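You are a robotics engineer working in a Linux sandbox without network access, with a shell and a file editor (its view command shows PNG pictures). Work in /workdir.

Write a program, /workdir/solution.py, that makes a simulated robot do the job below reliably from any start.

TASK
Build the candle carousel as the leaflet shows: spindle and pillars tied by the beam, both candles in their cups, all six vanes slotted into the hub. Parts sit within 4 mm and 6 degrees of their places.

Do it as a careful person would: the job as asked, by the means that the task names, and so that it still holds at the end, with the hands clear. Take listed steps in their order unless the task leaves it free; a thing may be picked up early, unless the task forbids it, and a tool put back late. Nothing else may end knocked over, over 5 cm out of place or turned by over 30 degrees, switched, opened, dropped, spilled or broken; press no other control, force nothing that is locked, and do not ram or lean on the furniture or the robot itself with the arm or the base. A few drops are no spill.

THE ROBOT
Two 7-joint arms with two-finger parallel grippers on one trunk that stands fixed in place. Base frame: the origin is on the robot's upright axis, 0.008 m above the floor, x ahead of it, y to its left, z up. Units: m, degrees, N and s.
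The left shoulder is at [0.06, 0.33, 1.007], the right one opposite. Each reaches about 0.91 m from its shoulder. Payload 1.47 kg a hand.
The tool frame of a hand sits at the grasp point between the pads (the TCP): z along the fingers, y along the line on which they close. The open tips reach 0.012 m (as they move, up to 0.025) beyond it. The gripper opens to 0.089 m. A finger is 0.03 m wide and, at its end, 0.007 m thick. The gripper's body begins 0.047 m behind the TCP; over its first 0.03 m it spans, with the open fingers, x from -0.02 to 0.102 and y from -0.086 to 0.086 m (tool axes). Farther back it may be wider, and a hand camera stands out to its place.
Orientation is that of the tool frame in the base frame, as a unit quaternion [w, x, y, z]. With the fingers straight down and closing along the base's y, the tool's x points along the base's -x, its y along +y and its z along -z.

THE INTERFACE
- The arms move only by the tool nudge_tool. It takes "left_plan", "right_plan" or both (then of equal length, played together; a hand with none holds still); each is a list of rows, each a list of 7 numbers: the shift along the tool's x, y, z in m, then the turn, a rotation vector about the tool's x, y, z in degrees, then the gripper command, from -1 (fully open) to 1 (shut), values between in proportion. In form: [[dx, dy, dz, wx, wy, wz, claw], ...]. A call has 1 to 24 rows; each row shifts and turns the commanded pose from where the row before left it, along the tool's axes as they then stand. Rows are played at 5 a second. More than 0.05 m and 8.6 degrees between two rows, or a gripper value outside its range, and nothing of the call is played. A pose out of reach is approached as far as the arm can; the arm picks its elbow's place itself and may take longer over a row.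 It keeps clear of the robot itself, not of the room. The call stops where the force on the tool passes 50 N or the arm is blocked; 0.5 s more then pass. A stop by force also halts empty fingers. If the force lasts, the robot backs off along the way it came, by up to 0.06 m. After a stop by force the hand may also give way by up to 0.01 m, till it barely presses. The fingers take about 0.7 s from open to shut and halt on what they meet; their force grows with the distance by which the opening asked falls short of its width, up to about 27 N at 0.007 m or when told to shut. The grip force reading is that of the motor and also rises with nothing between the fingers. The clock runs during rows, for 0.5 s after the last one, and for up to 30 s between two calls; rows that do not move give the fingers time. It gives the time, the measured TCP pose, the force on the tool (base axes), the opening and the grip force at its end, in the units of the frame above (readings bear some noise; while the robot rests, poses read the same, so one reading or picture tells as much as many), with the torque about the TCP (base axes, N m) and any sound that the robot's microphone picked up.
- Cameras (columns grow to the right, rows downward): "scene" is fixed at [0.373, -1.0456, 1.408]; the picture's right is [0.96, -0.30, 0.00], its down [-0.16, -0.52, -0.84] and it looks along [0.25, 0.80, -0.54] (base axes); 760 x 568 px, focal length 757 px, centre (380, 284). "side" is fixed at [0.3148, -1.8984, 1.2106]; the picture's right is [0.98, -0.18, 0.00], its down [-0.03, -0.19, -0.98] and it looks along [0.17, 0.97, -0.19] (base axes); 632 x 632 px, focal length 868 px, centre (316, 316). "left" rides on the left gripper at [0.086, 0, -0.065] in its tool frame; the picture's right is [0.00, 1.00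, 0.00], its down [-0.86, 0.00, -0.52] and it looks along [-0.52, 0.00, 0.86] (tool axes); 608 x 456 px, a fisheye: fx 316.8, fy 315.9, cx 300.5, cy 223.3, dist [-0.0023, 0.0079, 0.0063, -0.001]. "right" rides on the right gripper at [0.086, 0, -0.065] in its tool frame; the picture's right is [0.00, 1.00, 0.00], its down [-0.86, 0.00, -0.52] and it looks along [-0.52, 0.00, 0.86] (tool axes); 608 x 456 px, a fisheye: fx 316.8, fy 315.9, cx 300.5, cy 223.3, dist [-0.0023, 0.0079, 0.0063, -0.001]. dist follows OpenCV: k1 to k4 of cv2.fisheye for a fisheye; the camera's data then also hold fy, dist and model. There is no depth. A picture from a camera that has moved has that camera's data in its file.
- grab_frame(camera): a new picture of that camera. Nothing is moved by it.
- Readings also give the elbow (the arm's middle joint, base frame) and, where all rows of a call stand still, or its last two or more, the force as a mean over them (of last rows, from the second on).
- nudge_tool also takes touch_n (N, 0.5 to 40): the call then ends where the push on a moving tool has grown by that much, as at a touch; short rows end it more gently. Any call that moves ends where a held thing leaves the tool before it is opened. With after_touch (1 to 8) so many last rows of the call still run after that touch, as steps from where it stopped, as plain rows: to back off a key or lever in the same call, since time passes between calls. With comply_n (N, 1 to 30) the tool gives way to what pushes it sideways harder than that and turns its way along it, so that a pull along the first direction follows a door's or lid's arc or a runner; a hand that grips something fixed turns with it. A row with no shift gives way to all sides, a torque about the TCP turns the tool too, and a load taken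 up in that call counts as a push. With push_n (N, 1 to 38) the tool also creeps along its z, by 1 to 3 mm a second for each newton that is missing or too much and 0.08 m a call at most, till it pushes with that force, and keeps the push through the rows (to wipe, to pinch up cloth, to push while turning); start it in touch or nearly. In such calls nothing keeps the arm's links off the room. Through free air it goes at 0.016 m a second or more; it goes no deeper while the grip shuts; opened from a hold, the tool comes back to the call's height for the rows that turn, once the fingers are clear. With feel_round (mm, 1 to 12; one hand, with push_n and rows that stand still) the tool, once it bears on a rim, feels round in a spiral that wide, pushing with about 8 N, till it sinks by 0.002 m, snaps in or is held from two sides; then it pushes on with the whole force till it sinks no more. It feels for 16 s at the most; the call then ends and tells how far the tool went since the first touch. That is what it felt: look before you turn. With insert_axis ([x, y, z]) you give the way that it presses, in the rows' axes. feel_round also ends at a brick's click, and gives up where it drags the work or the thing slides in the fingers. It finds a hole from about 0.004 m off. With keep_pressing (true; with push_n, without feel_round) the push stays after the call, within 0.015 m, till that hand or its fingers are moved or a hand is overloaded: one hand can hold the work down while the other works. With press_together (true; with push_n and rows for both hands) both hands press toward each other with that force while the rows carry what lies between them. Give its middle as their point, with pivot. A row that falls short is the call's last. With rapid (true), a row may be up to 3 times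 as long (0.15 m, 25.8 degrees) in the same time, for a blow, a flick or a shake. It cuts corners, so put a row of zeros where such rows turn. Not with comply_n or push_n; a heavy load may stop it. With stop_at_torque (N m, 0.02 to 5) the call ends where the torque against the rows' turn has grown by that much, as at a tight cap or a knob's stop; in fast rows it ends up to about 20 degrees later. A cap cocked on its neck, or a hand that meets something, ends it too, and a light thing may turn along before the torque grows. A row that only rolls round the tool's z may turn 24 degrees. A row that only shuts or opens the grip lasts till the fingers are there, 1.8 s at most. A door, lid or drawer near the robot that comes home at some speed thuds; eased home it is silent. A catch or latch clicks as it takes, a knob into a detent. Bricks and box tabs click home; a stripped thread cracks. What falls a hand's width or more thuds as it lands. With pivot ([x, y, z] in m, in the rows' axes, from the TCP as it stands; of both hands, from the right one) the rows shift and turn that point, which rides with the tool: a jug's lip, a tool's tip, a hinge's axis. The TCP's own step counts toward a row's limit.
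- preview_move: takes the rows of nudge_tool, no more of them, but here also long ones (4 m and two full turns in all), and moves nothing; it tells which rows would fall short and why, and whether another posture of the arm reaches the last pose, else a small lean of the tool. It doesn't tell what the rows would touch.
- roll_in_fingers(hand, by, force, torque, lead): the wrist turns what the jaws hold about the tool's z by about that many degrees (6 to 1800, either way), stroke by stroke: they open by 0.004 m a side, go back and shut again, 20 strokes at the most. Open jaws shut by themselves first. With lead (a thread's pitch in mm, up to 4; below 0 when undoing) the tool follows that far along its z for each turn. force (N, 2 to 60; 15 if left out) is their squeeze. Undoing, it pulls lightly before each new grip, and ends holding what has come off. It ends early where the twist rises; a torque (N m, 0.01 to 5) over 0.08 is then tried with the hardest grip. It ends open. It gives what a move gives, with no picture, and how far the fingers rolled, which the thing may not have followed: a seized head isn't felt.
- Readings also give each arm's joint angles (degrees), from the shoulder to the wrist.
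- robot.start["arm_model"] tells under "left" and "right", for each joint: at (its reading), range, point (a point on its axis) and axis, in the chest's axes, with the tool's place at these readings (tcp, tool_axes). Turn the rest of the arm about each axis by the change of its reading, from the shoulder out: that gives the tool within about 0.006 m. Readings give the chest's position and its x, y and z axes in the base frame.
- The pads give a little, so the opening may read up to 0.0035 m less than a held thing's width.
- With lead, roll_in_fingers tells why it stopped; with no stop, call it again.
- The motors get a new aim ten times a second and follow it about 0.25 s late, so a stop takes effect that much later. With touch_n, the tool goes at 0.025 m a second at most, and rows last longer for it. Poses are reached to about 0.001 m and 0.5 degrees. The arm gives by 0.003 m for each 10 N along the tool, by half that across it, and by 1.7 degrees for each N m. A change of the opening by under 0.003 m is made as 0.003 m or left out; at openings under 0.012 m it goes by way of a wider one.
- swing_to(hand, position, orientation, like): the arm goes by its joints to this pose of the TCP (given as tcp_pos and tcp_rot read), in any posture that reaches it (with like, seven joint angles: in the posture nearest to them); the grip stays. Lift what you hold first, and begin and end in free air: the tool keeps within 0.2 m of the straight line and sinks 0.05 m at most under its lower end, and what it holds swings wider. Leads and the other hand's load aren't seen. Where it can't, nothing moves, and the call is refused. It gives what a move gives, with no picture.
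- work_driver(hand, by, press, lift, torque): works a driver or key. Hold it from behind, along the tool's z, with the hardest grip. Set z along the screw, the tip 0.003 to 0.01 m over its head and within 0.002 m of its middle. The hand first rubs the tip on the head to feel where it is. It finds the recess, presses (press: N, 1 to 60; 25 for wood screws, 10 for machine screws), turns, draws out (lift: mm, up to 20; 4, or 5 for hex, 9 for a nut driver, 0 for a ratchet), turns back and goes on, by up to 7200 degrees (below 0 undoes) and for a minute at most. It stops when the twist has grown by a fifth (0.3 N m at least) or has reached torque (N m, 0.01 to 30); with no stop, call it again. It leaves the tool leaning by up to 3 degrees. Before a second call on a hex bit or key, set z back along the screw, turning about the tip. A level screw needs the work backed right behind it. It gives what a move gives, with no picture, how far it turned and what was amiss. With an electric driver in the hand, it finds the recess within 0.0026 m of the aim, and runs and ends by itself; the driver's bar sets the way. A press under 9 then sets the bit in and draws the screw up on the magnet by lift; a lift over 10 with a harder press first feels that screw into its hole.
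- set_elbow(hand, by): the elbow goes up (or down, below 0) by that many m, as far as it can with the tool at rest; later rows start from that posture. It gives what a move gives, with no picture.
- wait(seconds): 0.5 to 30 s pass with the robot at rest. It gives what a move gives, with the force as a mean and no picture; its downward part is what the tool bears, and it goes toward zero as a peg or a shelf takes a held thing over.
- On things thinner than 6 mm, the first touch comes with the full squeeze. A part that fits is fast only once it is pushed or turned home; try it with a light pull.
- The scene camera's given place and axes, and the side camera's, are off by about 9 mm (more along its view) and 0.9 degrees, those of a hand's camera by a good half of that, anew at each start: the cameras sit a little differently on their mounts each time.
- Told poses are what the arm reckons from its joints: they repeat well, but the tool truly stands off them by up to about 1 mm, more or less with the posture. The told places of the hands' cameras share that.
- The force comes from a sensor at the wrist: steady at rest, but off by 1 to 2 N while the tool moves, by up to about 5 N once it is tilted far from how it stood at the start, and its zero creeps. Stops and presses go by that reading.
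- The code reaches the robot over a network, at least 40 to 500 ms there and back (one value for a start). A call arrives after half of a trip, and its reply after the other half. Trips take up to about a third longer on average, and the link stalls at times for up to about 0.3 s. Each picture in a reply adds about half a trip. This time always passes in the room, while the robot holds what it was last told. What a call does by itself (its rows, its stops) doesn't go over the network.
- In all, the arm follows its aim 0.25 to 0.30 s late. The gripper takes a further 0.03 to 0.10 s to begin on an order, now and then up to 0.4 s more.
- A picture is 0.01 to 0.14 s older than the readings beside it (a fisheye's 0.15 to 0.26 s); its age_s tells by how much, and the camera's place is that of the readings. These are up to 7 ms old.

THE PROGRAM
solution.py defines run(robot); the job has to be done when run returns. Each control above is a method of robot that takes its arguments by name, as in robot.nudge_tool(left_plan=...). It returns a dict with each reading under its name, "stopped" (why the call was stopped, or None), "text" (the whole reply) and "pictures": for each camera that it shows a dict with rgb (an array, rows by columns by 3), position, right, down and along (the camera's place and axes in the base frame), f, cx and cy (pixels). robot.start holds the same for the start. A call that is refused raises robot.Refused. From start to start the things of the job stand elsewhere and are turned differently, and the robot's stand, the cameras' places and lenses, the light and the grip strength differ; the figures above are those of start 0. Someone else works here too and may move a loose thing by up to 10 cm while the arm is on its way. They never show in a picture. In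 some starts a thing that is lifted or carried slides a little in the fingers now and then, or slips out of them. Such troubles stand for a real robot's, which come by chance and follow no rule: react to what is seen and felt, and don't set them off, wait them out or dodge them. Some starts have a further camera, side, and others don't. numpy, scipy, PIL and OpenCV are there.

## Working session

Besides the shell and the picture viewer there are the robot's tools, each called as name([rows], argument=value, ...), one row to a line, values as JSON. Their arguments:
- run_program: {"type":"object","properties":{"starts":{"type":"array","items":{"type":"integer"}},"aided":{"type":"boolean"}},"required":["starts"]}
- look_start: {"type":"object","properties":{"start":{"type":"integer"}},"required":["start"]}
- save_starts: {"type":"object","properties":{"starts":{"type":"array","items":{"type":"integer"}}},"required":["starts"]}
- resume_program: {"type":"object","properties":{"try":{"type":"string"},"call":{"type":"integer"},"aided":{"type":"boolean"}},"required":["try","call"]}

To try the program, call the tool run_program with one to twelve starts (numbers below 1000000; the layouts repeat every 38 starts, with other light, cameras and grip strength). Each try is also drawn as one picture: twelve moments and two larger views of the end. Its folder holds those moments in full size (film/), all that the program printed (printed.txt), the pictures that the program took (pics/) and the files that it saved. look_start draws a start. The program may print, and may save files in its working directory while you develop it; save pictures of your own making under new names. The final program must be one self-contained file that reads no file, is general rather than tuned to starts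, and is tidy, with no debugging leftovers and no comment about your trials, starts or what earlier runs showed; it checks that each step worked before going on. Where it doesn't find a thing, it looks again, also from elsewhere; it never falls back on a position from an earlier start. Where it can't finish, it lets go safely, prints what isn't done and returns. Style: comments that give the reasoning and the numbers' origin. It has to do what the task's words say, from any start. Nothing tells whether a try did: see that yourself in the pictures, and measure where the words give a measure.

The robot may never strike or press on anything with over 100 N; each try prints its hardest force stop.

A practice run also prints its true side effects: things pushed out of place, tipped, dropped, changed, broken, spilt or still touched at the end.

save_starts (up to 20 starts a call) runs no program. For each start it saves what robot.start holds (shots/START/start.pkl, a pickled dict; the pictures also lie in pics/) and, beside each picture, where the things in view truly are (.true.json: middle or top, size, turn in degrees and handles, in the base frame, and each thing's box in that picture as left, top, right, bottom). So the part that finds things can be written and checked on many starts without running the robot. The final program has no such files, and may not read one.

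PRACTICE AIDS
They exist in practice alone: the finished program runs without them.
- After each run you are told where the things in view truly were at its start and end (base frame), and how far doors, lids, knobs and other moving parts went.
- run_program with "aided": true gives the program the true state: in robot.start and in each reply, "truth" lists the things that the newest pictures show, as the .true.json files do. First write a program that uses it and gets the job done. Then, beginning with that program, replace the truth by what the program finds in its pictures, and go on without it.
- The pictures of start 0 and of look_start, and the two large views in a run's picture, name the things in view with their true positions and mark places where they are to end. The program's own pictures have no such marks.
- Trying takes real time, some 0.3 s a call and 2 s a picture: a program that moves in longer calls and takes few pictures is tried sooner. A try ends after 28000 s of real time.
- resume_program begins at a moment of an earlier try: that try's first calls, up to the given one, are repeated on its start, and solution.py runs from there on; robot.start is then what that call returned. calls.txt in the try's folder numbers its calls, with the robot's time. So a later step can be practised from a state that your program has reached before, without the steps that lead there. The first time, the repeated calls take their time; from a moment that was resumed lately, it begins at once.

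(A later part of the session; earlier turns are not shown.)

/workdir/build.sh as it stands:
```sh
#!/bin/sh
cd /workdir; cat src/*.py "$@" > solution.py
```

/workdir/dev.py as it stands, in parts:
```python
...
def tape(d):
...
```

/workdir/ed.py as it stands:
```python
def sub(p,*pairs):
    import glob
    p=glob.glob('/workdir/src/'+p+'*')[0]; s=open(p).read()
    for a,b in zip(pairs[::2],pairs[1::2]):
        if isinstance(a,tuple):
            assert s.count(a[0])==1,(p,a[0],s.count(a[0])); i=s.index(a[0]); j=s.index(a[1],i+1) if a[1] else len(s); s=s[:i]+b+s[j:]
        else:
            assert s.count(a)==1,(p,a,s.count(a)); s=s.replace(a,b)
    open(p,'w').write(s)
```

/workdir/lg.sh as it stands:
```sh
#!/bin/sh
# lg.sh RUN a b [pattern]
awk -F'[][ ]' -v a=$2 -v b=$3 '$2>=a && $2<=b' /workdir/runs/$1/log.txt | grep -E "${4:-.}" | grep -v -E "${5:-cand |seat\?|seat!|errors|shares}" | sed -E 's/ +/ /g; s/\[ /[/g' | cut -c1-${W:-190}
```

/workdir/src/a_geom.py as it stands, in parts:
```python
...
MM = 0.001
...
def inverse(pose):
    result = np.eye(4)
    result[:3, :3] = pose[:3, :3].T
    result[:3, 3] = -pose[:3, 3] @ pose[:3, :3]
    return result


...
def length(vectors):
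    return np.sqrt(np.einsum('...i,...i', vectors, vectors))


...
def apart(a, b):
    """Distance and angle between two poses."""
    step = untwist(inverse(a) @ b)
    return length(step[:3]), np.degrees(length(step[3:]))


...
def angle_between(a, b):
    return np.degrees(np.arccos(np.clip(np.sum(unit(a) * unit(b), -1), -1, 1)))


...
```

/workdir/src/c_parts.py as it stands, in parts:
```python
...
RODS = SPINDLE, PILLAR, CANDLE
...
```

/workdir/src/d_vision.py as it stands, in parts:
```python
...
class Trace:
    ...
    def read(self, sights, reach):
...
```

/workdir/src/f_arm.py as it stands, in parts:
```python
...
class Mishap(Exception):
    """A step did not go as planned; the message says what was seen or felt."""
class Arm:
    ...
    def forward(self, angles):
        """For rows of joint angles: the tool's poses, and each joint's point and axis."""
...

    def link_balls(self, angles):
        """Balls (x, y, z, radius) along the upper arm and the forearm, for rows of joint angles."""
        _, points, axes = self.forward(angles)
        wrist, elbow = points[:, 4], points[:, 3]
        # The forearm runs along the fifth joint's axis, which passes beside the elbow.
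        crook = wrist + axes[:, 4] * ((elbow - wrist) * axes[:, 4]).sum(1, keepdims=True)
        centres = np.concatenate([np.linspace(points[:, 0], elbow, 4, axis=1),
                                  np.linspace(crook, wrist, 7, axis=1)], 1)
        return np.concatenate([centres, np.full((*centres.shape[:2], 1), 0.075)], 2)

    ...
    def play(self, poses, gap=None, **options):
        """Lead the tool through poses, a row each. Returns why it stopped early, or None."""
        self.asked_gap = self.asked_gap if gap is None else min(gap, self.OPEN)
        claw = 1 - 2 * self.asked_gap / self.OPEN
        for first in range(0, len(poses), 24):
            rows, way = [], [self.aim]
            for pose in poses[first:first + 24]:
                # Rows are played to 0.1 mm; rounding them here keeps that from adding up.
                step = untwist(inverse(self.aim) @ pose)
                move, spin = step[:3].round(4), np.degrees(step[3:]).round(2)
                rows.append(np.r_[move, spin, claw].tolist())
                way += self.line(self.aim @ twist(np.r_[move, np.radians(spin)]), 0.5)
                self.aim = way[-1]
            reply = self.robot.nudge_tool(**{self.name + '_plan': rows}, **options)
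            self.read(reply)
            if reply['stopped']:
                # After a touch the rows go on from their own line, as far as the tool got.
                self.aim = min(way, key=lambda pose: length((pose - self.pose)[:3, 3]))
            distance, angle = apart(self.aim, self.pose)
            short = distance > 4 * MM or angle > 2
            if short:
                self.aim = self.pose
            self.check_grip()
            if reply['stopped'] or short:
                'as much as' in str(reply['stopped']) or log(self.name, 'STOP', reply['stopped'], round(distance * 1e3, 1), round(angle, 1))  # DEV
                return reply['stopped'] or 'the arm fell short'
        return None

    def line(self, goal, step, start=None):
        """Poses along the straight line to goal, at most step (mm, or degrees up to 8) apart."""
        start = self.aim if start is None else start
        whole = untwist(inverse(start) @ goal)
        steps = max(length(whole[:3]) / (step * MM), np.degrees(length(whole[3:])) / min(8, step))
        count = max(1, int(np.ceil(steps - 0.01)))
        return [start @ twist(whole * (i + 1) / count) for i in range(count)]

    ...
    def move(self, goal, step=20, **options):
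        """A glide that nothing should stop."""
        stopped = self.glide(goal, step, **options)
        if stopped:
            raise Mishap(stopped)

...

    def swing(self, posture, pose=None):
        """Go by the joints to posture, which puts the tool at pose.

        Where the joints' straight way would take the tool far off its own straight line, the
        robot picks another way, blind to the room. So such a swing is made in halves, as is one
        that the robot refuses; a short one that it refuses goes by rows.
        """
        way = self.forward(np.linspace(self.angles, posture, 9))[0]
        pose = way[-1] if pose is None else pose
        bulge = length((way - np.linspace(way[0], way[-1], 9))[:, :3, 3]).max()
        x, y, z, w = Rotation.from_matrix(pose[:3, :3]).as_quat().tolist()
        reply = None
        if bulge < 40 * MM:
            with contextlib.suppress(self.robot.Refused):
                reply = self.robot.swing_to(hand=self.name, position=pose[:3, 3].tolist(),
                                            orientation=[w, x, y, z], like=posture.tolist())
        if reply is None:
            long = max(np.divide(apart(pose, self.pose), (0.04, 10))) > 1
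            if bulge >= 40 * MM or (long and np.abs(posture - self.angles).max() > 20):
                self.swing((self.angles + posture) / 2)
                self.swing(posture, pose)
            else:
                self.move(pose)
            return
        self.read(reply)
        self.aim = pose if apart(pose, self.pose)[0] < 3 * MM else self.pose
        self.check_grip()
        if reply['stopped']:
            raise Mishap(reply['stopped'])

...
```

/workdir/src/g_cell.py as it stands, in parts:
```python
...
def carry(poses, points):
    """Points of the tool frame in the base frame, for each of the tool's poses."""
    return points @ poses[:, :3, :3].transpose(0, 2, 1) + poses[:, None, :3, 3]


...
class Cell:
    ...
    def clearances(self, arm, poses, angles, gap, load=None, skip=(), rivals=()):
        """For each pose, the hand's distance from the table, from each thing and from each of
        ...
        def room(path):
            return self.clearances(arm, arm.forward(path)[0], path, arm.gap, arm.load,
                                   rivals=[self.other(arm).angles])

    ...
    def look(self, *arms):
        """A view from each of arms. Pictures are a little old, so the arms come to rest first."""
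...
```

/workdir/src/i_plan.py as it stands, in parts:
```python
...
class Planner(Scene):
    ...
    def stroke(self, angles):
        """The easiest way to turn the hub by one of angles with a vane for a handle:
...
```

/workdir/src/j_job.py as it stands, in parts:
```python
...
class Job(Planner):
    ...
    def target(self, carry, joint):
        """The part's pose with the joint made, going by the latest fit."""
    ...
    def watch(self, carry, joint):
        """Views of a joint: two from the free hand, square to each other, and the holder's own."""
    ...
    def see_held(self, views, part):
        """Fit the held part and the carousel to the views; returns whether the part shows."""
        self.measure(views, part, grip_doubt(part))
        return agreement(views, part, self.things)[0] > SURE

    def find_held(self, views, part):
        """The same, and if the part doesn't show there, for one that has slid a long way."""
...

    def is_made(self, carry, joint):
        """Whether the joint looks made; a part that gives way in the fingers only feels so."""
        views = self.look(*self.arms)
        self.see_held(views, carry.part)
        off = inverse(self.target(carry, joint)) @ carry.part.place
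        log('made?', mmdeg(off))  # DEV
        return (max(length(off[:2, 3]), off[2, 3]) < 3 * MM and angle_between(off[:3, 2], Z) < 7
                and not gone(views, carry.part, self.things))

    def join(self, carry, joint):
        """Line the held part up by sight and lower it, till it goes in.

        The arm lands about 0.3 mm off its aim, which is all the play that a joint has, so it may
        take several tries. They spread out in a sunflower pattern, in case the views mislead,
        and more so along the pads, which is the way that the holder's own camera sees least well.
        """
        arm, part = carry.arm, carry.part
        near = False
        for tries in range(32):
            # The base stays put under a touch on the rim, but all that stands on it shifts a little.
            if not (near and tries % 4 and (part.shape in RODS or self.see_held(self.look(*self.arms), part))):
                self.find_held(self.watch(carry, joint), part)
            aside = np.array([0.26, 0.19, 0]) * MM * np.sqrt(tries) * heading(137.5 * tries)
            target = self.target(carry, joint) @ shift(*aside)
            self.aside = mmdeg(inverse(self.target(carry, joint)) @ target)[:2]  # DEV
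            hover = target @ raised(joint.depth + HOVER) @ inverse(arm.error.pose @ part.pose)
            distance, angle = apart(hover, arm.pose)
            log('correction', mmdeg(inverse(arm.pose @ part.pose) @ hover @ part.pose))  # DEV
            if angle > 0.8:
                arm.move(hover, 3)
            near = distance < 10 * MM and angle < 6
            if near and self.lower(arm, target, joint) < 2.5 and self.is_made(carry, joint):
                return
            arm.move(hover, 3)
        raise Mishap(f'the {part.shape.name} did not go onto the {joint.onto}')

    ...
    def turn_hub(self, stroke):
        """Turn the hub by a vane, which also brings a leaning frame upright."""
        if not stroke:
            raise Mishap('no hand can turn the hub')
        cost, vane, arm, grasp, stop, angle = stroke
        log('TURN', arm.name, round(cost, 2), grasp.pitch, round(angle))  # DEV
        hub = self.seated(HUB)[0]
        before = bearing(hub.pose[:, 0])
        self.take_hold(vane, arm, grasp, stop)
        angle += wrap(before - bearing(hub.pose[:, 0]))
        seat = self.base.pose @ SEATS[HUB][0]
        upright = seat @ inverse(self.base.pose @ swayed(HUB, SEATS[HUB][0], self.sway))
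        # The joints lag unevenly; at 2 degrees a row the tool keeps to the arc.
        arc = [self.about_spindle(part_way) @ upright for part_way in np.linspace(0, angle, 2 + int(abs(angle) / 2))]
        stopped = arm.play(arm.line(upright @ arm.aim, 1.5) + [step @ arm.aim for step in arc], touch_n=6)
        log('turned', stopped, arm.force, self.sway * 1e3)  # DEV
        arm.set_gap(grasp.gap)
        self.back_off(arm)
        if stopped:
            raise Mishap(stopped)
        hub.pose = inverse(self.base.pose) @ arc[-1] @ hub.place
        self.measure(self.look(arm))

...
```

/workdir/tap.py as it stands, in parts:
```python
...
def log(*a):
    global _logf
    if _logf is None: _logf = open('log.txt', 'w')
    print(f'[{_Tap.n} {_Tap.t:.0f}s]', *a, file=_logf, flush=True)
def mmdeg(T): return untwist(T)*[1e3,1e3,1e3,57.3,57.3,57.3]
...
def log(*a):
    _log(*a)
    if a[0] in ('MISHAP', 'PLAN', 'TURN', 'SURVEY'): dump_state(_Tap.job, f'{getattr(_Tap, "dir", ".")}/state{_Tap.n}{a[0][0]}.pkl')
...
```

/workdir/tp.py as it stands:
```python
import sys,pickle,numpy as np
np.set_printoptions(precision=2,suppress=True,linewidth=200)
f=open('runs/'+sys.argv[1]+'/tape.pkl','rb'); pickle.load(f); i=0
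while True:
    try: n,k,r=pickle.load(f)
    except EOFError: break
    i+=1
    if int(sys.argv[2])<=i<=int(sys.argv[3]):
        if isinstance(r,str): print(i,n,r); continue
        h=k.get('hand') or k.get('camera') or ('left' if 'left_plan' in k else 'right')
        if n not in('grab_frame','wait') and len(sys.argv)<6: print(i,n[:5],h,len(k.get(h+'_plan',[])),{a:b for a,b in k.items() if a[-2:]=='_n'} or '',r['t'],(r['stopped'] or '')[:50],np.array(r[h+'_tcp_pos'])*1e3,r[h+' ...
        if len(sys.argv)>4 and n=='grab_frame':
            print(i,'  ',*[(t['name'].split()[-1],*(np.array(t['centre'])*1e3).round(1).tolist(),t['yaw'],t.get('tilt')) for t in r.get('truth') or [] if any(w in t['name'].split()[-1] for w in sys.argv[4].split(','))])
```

```bash
cd /workdir && W=170 ./lg.sh 023_start25 505 530 . 'errors|vantage'; python3 tp.py 023_start25 512 528 hub,beam | cut -c1-170; cat > st.py <<'E'
import sys,pickle,glob,numpy as np
for d in sorted(sum((glob.glob(f'runs/{r}_*') for r in sys.argv[1:]),[])):
    f=open(d+'/tape.pkl','rb'); pickle.load(f); i=0; cur=[]; last=None
    while True:
        try: n,k,r=pickle.load(f)
        except EOFError: break
        i+=1
        if isinstance(r,str): continue
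        if k.get('touch_n')==6:
            h='left' if 'left_plan' in k else 'right'
            if not cur: cur=[last[h+'_joint angles']]; rows=0
            cur.append(r[h+'_joint angles']); rows+=len(k[h+'_plan'])
        elif cur:
            c=np.array(cur)
            if abs(c[:,2]).max()>8: print(d[5:],i,h,rows*2,c.round().astype(int).tolist())
            cur=[]
        if 'left_joint angles' in r: last=r
E
python3 st.py 021 022 023
```

```text
[505 1103s] watch [176.1 176.1 21.79] [-4. 68. -0. 60. 88. 122. -77.]
[510 1113s] watch [-225.41 225.41 27.89] [-18. -13. 0. 158. 85. 89. 127.]
[517 1130s] measured hub ['0.70 70', '0.55 64', '0.93 65'] [0.69 1.28 0.08 -0.56 0.15 -0. ] 
[517 1130s] measured vane ['0.80 63', '0.62 55', '0.67 21'] [-0.59 -0.01 -1.81 -0.13 0.03 -0.31] 
[517 1130s] shares ba 0.76/207 hu 0.75/199 va 0.89/187 va 0.89/181 be 0.85/141 pi 0.90/80 pi 0.89/139 sp 0.88/157 ca 0.91/42 ca 0.91/54 va 0.90/165 va 0.74/139
[517 1130s] correction [0.95 0.65 1.33 0.32 0.19 0.21]
[519 1137s] peck vane [0. 0.] [0. 0.] left -0.8 of 11.8 True [-0.02 -0.13] [-0.1 0.3 0.9]
[522 1138s] measured hub ['0.54 56', '0.90 60'] [0.84 0.46 -0.06 -3.28 -0.75 -0.05] 
[522 1138s] measured vane ['0.73 30', '0.61 15'] [-0.14 -0.04 10.23 0.01 5.75 0.12] 
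[522 1138s] shares ba 0.76/134 hu 0.75/116 va 0.87/123 va 0.84/145 be 0.76/93 pi 0.91/72 pi 0.80/72 sp 0.91/89 ca 0.91/42 ca 0.79/21 va 0.69/106 va 0.73/45
[522 1138s] made? [-0.92 0.02 11.08 -0.89 2.76 0.2 ]
[526 1144s] measured hub ['0.56 72', '0.96 67'] [0.21 1.07 0.01 -0.09 0.8 -0.56] 
[526 1144s] measured vane ['0.57 34', '0.36 22'] [-2.86 -0.49 5.5 -0.18 3.99 0. ] 
[526 1144s] shares ba 0.80/144 hu 0.77/139 va 0.84/137 va 0.84/148 be 0.78/91 pi 0.92/71 pi 0.82/73 sp 0.88/90 ca 0.91/42 ca 0.83/21 va 0.62/99 va 0.51/56
[526 1144s] correction [4.27 0.86 -15.39 0.51 -10.7 -0.52]
[527 1148s] right STOP None 4.4 0.4
[527 1148s] MISHAP vane 4 of 6 the arm fell short
512 swing left 0  1124.7  [441.3 195.3 892.4] [0.9, -0.9, -0.1] 18.0 [-16, 14, -1, 146, 86, 87, 112] 
513 swing left 0  1126.4  [391.7 178.6 983.6] [0.7, -0.8, -0.2] 18.0 [-16, -12, -2, 158, 85, 88, 127] 
515    ('beam', 539.0, -33.0, 912.0, 0.0, 0) ('hub', 540.0, -32.0, 946.0, -5.0, 1)
517    ('beam', 539.0, -33.0, 912.0, 0.0, 0) ('hub', 540.0, -32.0, 946.0, -5.0, 1)
518 nudge right 1  1133.0  [521.4   7.6 995.9] [1.3, -0.1, -0.5] 12.0 [52, 33, -1, 73, -37, 95, 120] 
519 nudge right 14 {'touch_n': 2.5} 1136.8 stopped in row 14 (right hand): the force on the t [521.6   7.7 975.7] [1.2, 0.2, 0.4] 12.0 [52, 34, -1, 75, -37, 93, 121] 
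521    ('beam', 539.0, -33.0, 912.0, 0.0, 0) ('hub', 540.0, -32.0, 946.0, -5.0, 3)
522    ('beam', 539.0, -33.0, 912.0, 0.0, 0) ('hub', 540.0, -32.0, 946.0, -5.0, 3)
523 nudge right 7  1143.0  [521.5   8.7 996.5] [1.2, 0.0, -0.6] 12.0 [52, 34, -1, 72, -37, 96, 120] 
525    ('beam', 539.0, -33.0, 912.0, 0.0, 0) ('hub', 540.0, -32.0, 946.0, -5.0, 1)
526    ('beam', 539.0, -33.0, 912.0, 0.0, 0) ('hub', 540.0, -32.0, 946.0, -5.0, 1)
527 nudge right 5  1148.5  [521.2   8.7 988.2] [0.7, 0.5, 5.7] 12.0 [48, 30, 1, 76, -29, 89, 118] 
528 nudge right 6  1150.6  [ 521.9    7.5 1014.8] [1.1, -0.1, -0.7] 12.0 [48, 29, 1, 72, -29, 93, 116] 
021_start0 1428 right 44 [[34, 4, 6, 150, 44, -43, -16], [6, 12, -13, 138, -70, -51, 36]]
021_start0 1553 right 136 [[39, 27, -1, 82, -31, 85, 120], [34, 3, 1, 119, -42, 50, 93], [36, -9, -16, 139, -14, 16, 17], [57, -4, -44, 128, 37, 35, -69]]
021_start2 817 right 56 [[20, 29, 0, 81, 40, 64, -96], [36, 13, -5, 110, 32, 25, -51], [41, 12, -9, 113, 24, 20, -35]]
021_start2 868 right 16 [[28, 12, 4, 113, 27, 20, -38], [21, 14, 8, 108, 37, 29, -58]]
021_start3 649 left 78 [[30, -5, 0, 139, 15, 8, -22], [32, 4, -16, 119, 50, 47, -98], [24, 21, -15, 94, 46, 76, -117]]
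021_start4 1021 left 76 [[49, -5, 2, 135, -45, 20, 56], [56, 11, 10, 109, -46, 62, 99], [61, 29, 8, 82, -39, 86, 114]]
022_start1 448 left 136 [[48, 53, -1, 48, -45, 90, 107], [35, 19, 4, 105, -63, 39, 95], [-22, 21, 47, 120, -36, 0, 17], [-42, 63, 82, 99, -33, 39, -41]]
022_start1 651 left 70 [[19, 23, 0, 94, 39, 48, -81], [44, 15, -16, 112, 12, 19, -14], [64, 19, -35, 109, -10, 23, 30]]
022_start1 665 right 76 [[39, 19, -3, 100, -38, 41, 75], [9, 14, 19, 114, -2, 18, -1], [-11, 21, 37, 105, 18, 30, -49]]
022_start1 716 right 32 [[37, 17, -2, 105, -40, 34, 67], [18, 13, 10, 116, -19, 15, 21]]
022_start10 356 left 76 [[46, 37, 0, 82, 109, -42, -84], [-27, 28, 57, 121, 11, -11, -39], [-43, 52, 73, 106, -4, 19, -60]]
022_start10 406 right 70 [[21, 20, 5, 102, 29, 24, -51], [65, 25, -36, 101, -10, 25, 33], [71, 36, -43, 87, -10, 43, 56]]
022_start10 421 left 60 [[33, 17, -6, 110, -25, 16, 37], [-16, 26, 42, 102, 17, 27, -50], [-19, 32, 44, 94, 15, 38, -61]]
022_start10 506 right 74 [[19, 21, 6, 101, 34, 26, -57], [67, 25, -39, 104, -6, 21, 30], [75, 39, -49, 86, -6, 43, 59]]
022_start10 556 left 136 [[44, 42, -6, 62, -35, 74, 94], [30, 19, 1, 102, -38, 30, 61], [-18, 24, 44, 105, 2, 23, -29], [-20, 48, 54, 73, -2, 59, -67]]
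022_start12 464 right 136 [[39, 44, -2, 61, -48, 95, 120], [31, 10, -1, 115, -69, 46, 112], [-23, 10, 32, 112, -144, -9, 141], [-35, 43, 44, 78, -153, -45, 107]]
022_start12 552 left 70 [[48, 34, -3, 80, -36, 39, 62], [10, 33, 32, 91, -15, 21, -6], [-2, 45, 49, 80, -10, 35, -37]]
022_start13 503 left 136 [[52, 13, 1, 102, -35, 86, 129], [51, -14, 0, 136, -48, 54, 102], [58, -33, -30, 155, -50, 20, 45], [88, -54, -66, 147, -38, 34, -16]]
022_start14 604 left 76 [[14, 6, 12, 124, 22, 13, -35], [-2, 19, 17, 100, 39, 50, -92], [-2, 38, 19, 69, 28, 78, -105]]
022_start14 658 right 70 [[22, 18, 4, 103, 42, 37, -76], [60, 14, -27, 115, -4, 14, 11], [78, 22, -44, 107, -18, 27, 49]]
022_start14 670 right 76 [[26, 16, 2, 105, 37, 31, -66], [62, 16, -29, 112, -11, 20, 23], [75, 26, -40, 97, -19, 40, 59]]
022_start14 683 left 20 [[27, 7, 1, 120, -31, 20, 50], [17, 6, 9, 123, -4, 14, 10]]
022_start14 771 right 18 [[31, 13, 1, 115, 12, 14, -16], [19, 14, 12, 112, 29, 20, -45]]
022_start14 805 right 6 [[20, 14, 10, 111, 29, 21, -42], [21, 14, 10, 111, 28, 21, -41]]
022_start14 815 right 8 [[21, 14, 10, 111, 25, 20, -38], [18, 15, 12, 110, 28, 23, -45]]
022_start15 565 left 136 [[26, -36, 11, 160, 27, 20, -30], [45, -23, -25, 143, 34, 45, -89], [48, 9, -36, 108, 37, 87, -134], [43, 31, -29, 76, 29, 111, -160]]
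022_start15 732 left 46 [[39, -34, -6, 157, 14, 24, -32], [8, -37, 37, 153, 4, 29, 28]]
022_start15 747 right 106 [[43, -16, 6, 148, 15, 8, -10], [70, -7, -36, 129, 46, 43, -86], [56, 28, -37, 87, 50, 95, -123], [51, 34, -34, 76, 48, 104, -128]]
022_start16 424 left 136 [[39, 27, 1, 87, -44, 83, 120], [32, 0, 0, 126, -61, 39, 100], [77, -11, -60, 143, -3, -2, -7], [105, -45, -90, 125, -12, 29, -50]]
022_start16 518 left 76 [[17, -5, 2, 136, -43, 14, 55], [24, 10, 12, 111, -50, 58, 102], [31, 28, 10, 84, -43, 84, 117]]
022_start16 541 right 20 [[44, 20, -1, 103, -36, 24, 55], [30, 19, 11, 108, -23, 15, 26]]
022_start16 590 right 20 [[40, 18, 0, 110, -18, 12, 22], [16, 20, 24, 110, 0, 12, -13]]
022_start16 607 left 136 [[-5, 31, -3, 90, -119, -61, 68], [1, 0, 3, 136, -75, -16, 57], [-63, -52, 89, 130, 24, 21, 38], [-86, -70, 92, 91, 21, 70, 72]]
022_start16 662 right 26 [[35, 20, 3, 102, 27, 24, -41], [23, 27, 11, 91, 34, 42, -69]]
022_start5 469 left 74 [[29, 26, -9, 93, -38, 31, 61], [-19, 28, 36, 102, -6, 16, -18], [-34, 44, 56, 87, -6, 36, -50]]
022_start5 519 right 70 [[9, 48, 29, 70, 28, 22, -64], [64, 51, -41, 78, 26, 10, 7], [71, 68, -64, 59, 22, 35, 43]]
022_start5 534 left 74 [[21, 22, -5, 103, -12, 14, 24], [-23, 35, 40, 90, 12, 34, -50], [-19, 53, 43, 57, 6, 65, -69]]
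022_start5 637 left 104 [[1, 40, 3, 68, 39, 61, -88], [24, 24, -11, 100, 31, 20, -41], [65, 43, -56, 88, 10, 36, 37], [65, 48, -58, 80, 11, 44, 45]]
022_start5 723 left 62 [[10, 24, 5, 98, 21, 23, -37], [51, 32, -36, 91, -8, 31, 39], [54, 39, -41, 81, -7, 43, 54]]
022_start5 735 left 76 [[9, 25, 5, 94, 19, 29, -37], [44, 30, -29, 91, -8, 32, 36], [49, 45, -36, 67, -8, 56, 63]]
022_start5 777 left 30 [[14, 24, 1, 97, 18, 23, -26], [37, 26, -22, 96, -5, 24, 22]]
022_start8 511 right 136 [[60, 39, -2, 70, -48, 90, 120], [52, 8, -2, 118, -70, 44, 110], [-13, 11, 45, 114, -150, -8, 142], [-15, 42, 46, 81, -154, -45, 103]]
022_start9 510 right 74 [[49, 16, -2, 105, -44, 41, 83], [19, 10, 19, 121, 1, 12, -1], [-2, 15, 37, 112, 29, 27, -55]]
022_start9 641 right 28 [[40, 9, -2, 120, -5, 14, 8], [20, 11, 15, 115, 30, 22, -48]]
023_start11 458 right 96 [[7, 25, -3, 96, -120, -52, 80], [74, 8, -47, 112, -171, -15, 177], [88, 95, -124, 102, -88, -77, 175]]
023_start11 634 left 134 [[18, 41, 3, 60, 31, 88, -109], [26, 14, -1, 105, 39, 47, -80], [44, 5, -8, 122, -5, 19, 6], [57, 13, -13, 107, -34, 43, 71]]
023_start17 365 left 76 [[40, -18, 7, 149, 13, 10, -16], [68, -9, -34, 132, 42, 42, -90], [62, 9, -39, 111, 47, 72, -116]]
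023_start17 471 right 136 [[56, -35, -24, 159, 2, 18, -30], [14, -34, 33, 155, -8, 24, 37], [-28, -29, 79, 125, -11, 60, 87], [-70, -44, 105, 92, 6, 91, 104]]
023_start18 365 right 96 [[5, 25, -1, 96, -121, -50, 79], [81, 9, -55, 112, -170, -15, 176], [89, 93, -122, 102, -91, -74, 175]]
023_start18 515 right 134 [[5, 31, 2, 83, 48, 84, -119], [12, 3, 5, 124, 70, 39, -106], [96, 12, -58, 116, 139, -13, -122], [80, 40, -43, 82, 152, -49, -98]]
023_start18 530 left 20 [[35, 7, 2, 120, -28, 20, 45], [25, 6, 10, 123, -1, 14, 5]]
023_start19 612 left 136 [[49, 37, 0, 70, -39, 99, 127], [45, 5, 3, 119, -57, 59, 112], [34, -10, -12, 141, -75, 5, 79], [100, -46, -82, 140, -42, 15, -11]]
023_start20 476 right 136 [[31, 29, 2, 79, 33, 86, -119], [36, 4, 1, 118, 43, 49, -92], [32, -7, 18, 138, 11, 14, -14], [15, -1, 44, 125, -42, 38, 74]]
023_start21 515 left 96 [[59, 11, 5, 120, 116, -53, -65], [67, -18, -20, 143, 110, -14, -106], [145, -106, -49, 120, 92, -85, -175]]
023_start22 476 right 96 [[42, 30, 4, 87, 125, -54, -84], [-9, 12, 37, 106, 159, -19, -162], [-35, 88, 119, 95, 92, -73, -175]]
023_start23 441 left 86 [[23, 12, 10, 122, 4, 0, -10], [91, 30, -57, 106, -22, 28, 67], [75, 57, -52, 57, -5, 77, 85]]
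023_start23 592 left 78 [[20, 23, 4, 93, 36, 48, -79], [44, 14, -12, 111, 9, 20, -12], [70, 20, -36, 104, -15, 30, 42]]
023_start23 606 right 76 [[34, 10, -1, 112, -39, 34, 70], [10, 7, 15, 120, 20, 19, -26], [-1, 14, 20, 107, 34, 40, -66]]
023_start24 395 right 86 [[17, 33, 3, 80, 41, 55, -88], [41, 20, -11, 106, 29, 17, -36], [82, 34, -53, 100, 6, 26, 31]]
023_start24 413 left 74 [[51, 32, -6, 93, 108, -39, -73], [-36, 26, 58, 127, -15, -12, -12], [-53, 61, 81, 111, -31, 21, -37]]
023_start24 496 right 76 [[20, 21, 8, 102, 31, 24, -57], [72, 26, -42, 104, -4, 20, 26], [79, 42, -51, 85, -3, 44, 55]]
023_start24 553 left 76 [[14, 19, 3, 100, 38, 42, -75], [41, 13, -17, 114, 2, 18, 0], [61, 20, -34, 105, -20, 32, 50]]
023_start25 409 right 96 [[10, 10, -2, 118, -114, -37, 78], [115, 46, -104, 125, -102, -35, 134], [96, 96, -123, 107, -93, -76, 175]]
023_start25 721 right 12 [[23, -7, 13, 136, -44, 22, 65], [23, -5, 16, 132, -47, 30, 76]]
023_start26 518 left 76 [[29, -17, -4, 140, 37, 43, -82], [13, -28, 26, 151, 24, 23, -19], [-8, -34, 52, 146, 15, 30, 22]]
023_start26 562 right 12 [[46, -15, 0, 148, 13, 9, -14], [55, -15, -11, 147, 21, 11, -29]]
023_start6 532 left 76 [[36, -24, 1, 148, 32, 30, -58], [42, -6, -18, 124, 37, 62, -107], [40, 10, -18, 104, 34, 83, -129]]
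023_start6 557 left 76 [[30, -29, 16, 158, 7, 11, 4], [75, -29, -43, 147, 20, 28, -64], [100, -21, -72, 128, 24, 53, -93]]
```

```bash
cd /workdir && W=150 ./lg.sh 023_start25 528 600 'PLAN|measured vane|peck|PLACED' | head; python3 -c "
import cv2,numpy as np
a=cv2.imread('runs/023_start25/zoom522.jpg'); b=cv2.imread('runs/023_start25/zoom526.jpg')
cv2.imwrite('v/a.jpg',cv2.resize(np.hstack([a,b]),None,fx=.75,fy=.75,interpolation=cv2.INTER_AREA))"
```

```text
[551 1193s] PLAN vane right 0.66 42 [-13. -42. -0. 129. 4. 73. -14.] True [27. -7. 1. 136. 55. 21. -74.]
[567 1228s] measured vane ['0.64 47', '0.91 82', '0.84 22'] [5. 0.55 -14.17 0.33 -5.36 -0.07] 
[579 1248s] measured vane ['0.92 87', '0.77 28', '0.85 23'] [-0.01 0.11 -0.23 0. 0.02 0.03] 
[581 1255s] peck vane [-0.19 0.13] [0. 0.] left -1.3 of 11.8 True [-0.14 0.08] [0.1 0. 1.1]
[584 1256s] measured vane ['0.77 10', '0.56 6'] [-0.18 -0.08 0.42 -0.1 0.3 -0.07] 
[589 1264s] measured vane ['0.73 8', '0.91 52'] [-0.21 0.12 -1.45 1.06 1.81 0.02] 
[589 1264s] PLACED vane [-12.71 -22.27 14.65] [-0.21 0.12 -1.45 1.06 1.81 0.02]
```

View /workdir/v/a.jpg

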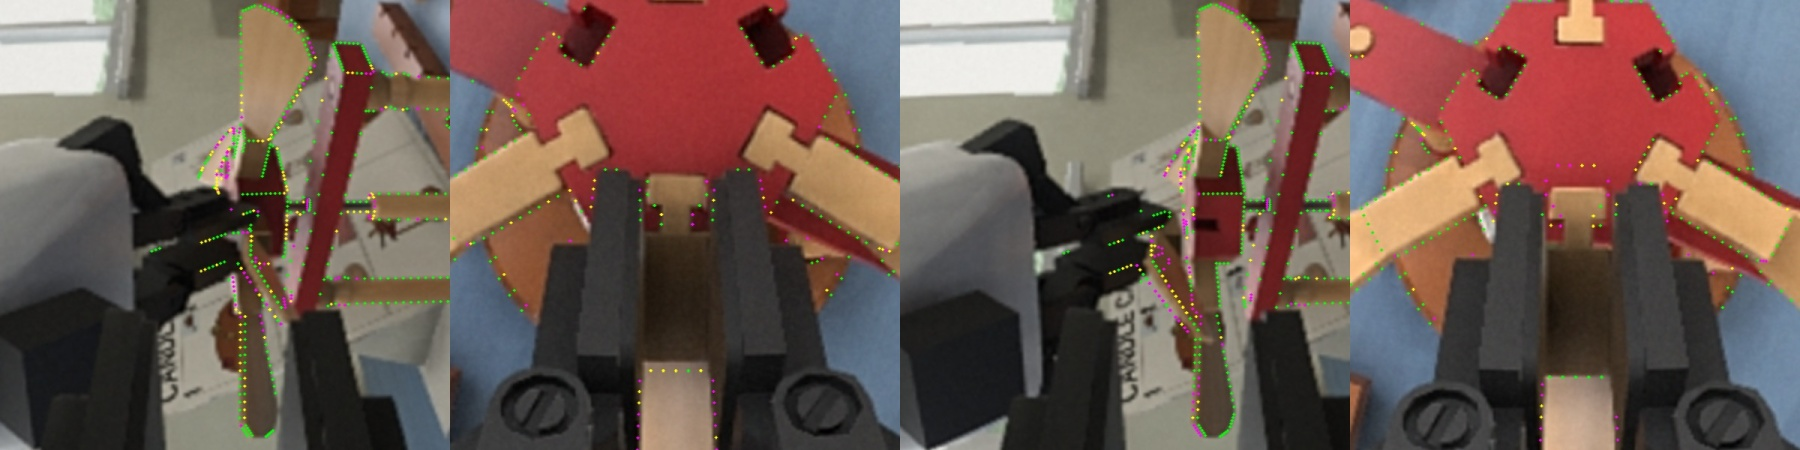

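```bash
cd /workdir && cat > e1.py <<'E'
from ed import sub
sub('f_', ("    def swing(self, posture, pose=None):", "        self.read(reply)\n        self.aim = pose if"), '''    def swing(self, posture, pose=None, halvings=4):
        """Go by the joints to posture, which puts the tool at pose.

        Where the joints' straight way would take the tool far off its own straight line, the
        robot picks another way, blind to the room. So such a swing is made in halves, as is one
        that the robot refuses; a short one that it refuses goes by rows.
        """
        way = self.forward(np.linspace(self.angles, posture, 9))[0]
        pose = way[-1] if pose is None else pose
        bulges = length((way - np.linspace(way[0], way[-1], 9))[:, :3, 3]).max() > 40 * MM
        x, y, z, w = Rotation.from_matrix(pose[:3, :3]).as_quat().tolist()
        reply = None
        if not (bulges and halvings):
            with contextlib.suppress(self.robot.Refused):
                reply = self.robot.swing_to(hand=self.name, position=pose[:3, 3].tolist(),
                                            orientation=[w, x, y, z], like=posture.tolist())
        if reply is None:
            long = max(np.divide(apart(pose, self.pose), (0.04, 10))) > 1
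            if halvings and (bulges or (long and np.abs(posture - self.angles).max() > 20)):
                self.swing((self.angles + posture) / 2, None, halvings - 1)
                self.swing(posture, pose, halvings - 1)
            else:
                self.move(pose)
            return
''',
"    def link_balls(self, angles):", '''    def contorted(self):
        """Rows that lead past a straight wrist make the elbow wander, or spin the wrist to its limit."""
        return abs(self.angles[2]) > 35 or abs(self.angles[4]) > 140 or abs(self.angles[6]) > 150

    def link_balls(self, angles):''')
sub('j_', ("    def is_made(self, carry, joint):", "    def join("), '''    def glance(self, part):
        """Whether the held part shows about where it was in the fingers, from where the hands are.
        Two views are too few to trust a fit that says otherwise."""
        before = part.pose
        if self.see_held(self.look(*self.arms), part) and apart(before, part.pose)[0] < 2 * MM:
            return True
        part.pose = before
        return False

    def is_made(self, carry, joint):
        """Whether the joint looks made; a part that gives way in the fingers only feels so."""
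        if not self.glance(carry.part):
            self.find_held(self.watch(carry, joint), carry.part)
        off = inverse(self.target(carry, joint)) @ carry.part.place
        log('made?', mmdeg(off))  # DEV
        return max(length(off[:2, 3]), off[2, 3]) < 3 * MM and angle_between(off[:3, 2], Z) < 7

''',
"(part.shape in RODS or self.see_held(self.look(*self.arms), part))", "(part.shape in RODS or self.glance(part))",
'''            distance, angle = apart(hover, arm.pose)
''', '''            distance, angle = apart(hover, arm.pose)
            if self.clearances(arm, (target @ inverse(part.pose))[None], arm.angles[None], arm.gap).min() < -2 * MM:
                arm.astray = True
                raise Mishap(f'the {part.shape.name} has slid so that the fingers are in its way')
''',
("        stopped = arm.play(arm.line(upright @ arm.aim, 1.5)", "        log('turned'"), '''        start, rows = arm.aim, arm.line(upright @ arm.aim, 1.5)
        for stretch in np.array_split(arc, 1 + len(arc) // 12):
            stopped, rows = arm.play(rows + list(stretch @ start), touch_n=6), []
            if stopped or arm.contorted():
                break
''', "inverse(self.base.pose) @ arc[-1] @ hub.place", "inverse(self.base.pose) @ stretch[-1] @ hub.place",
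"cost, vane, arm, grasp, stop, angle = stroke", "_, vane, arm, grasp, stop, angle = stroke", "round(cost, 2), grasp.pitch, round(angle)", "round(stroke[0], 2), grasp.pitch, round(angle)")
E
python3 e1.py && ./build.sh tap.py && python3 -c "import solution"
```

```text
(no output)
```

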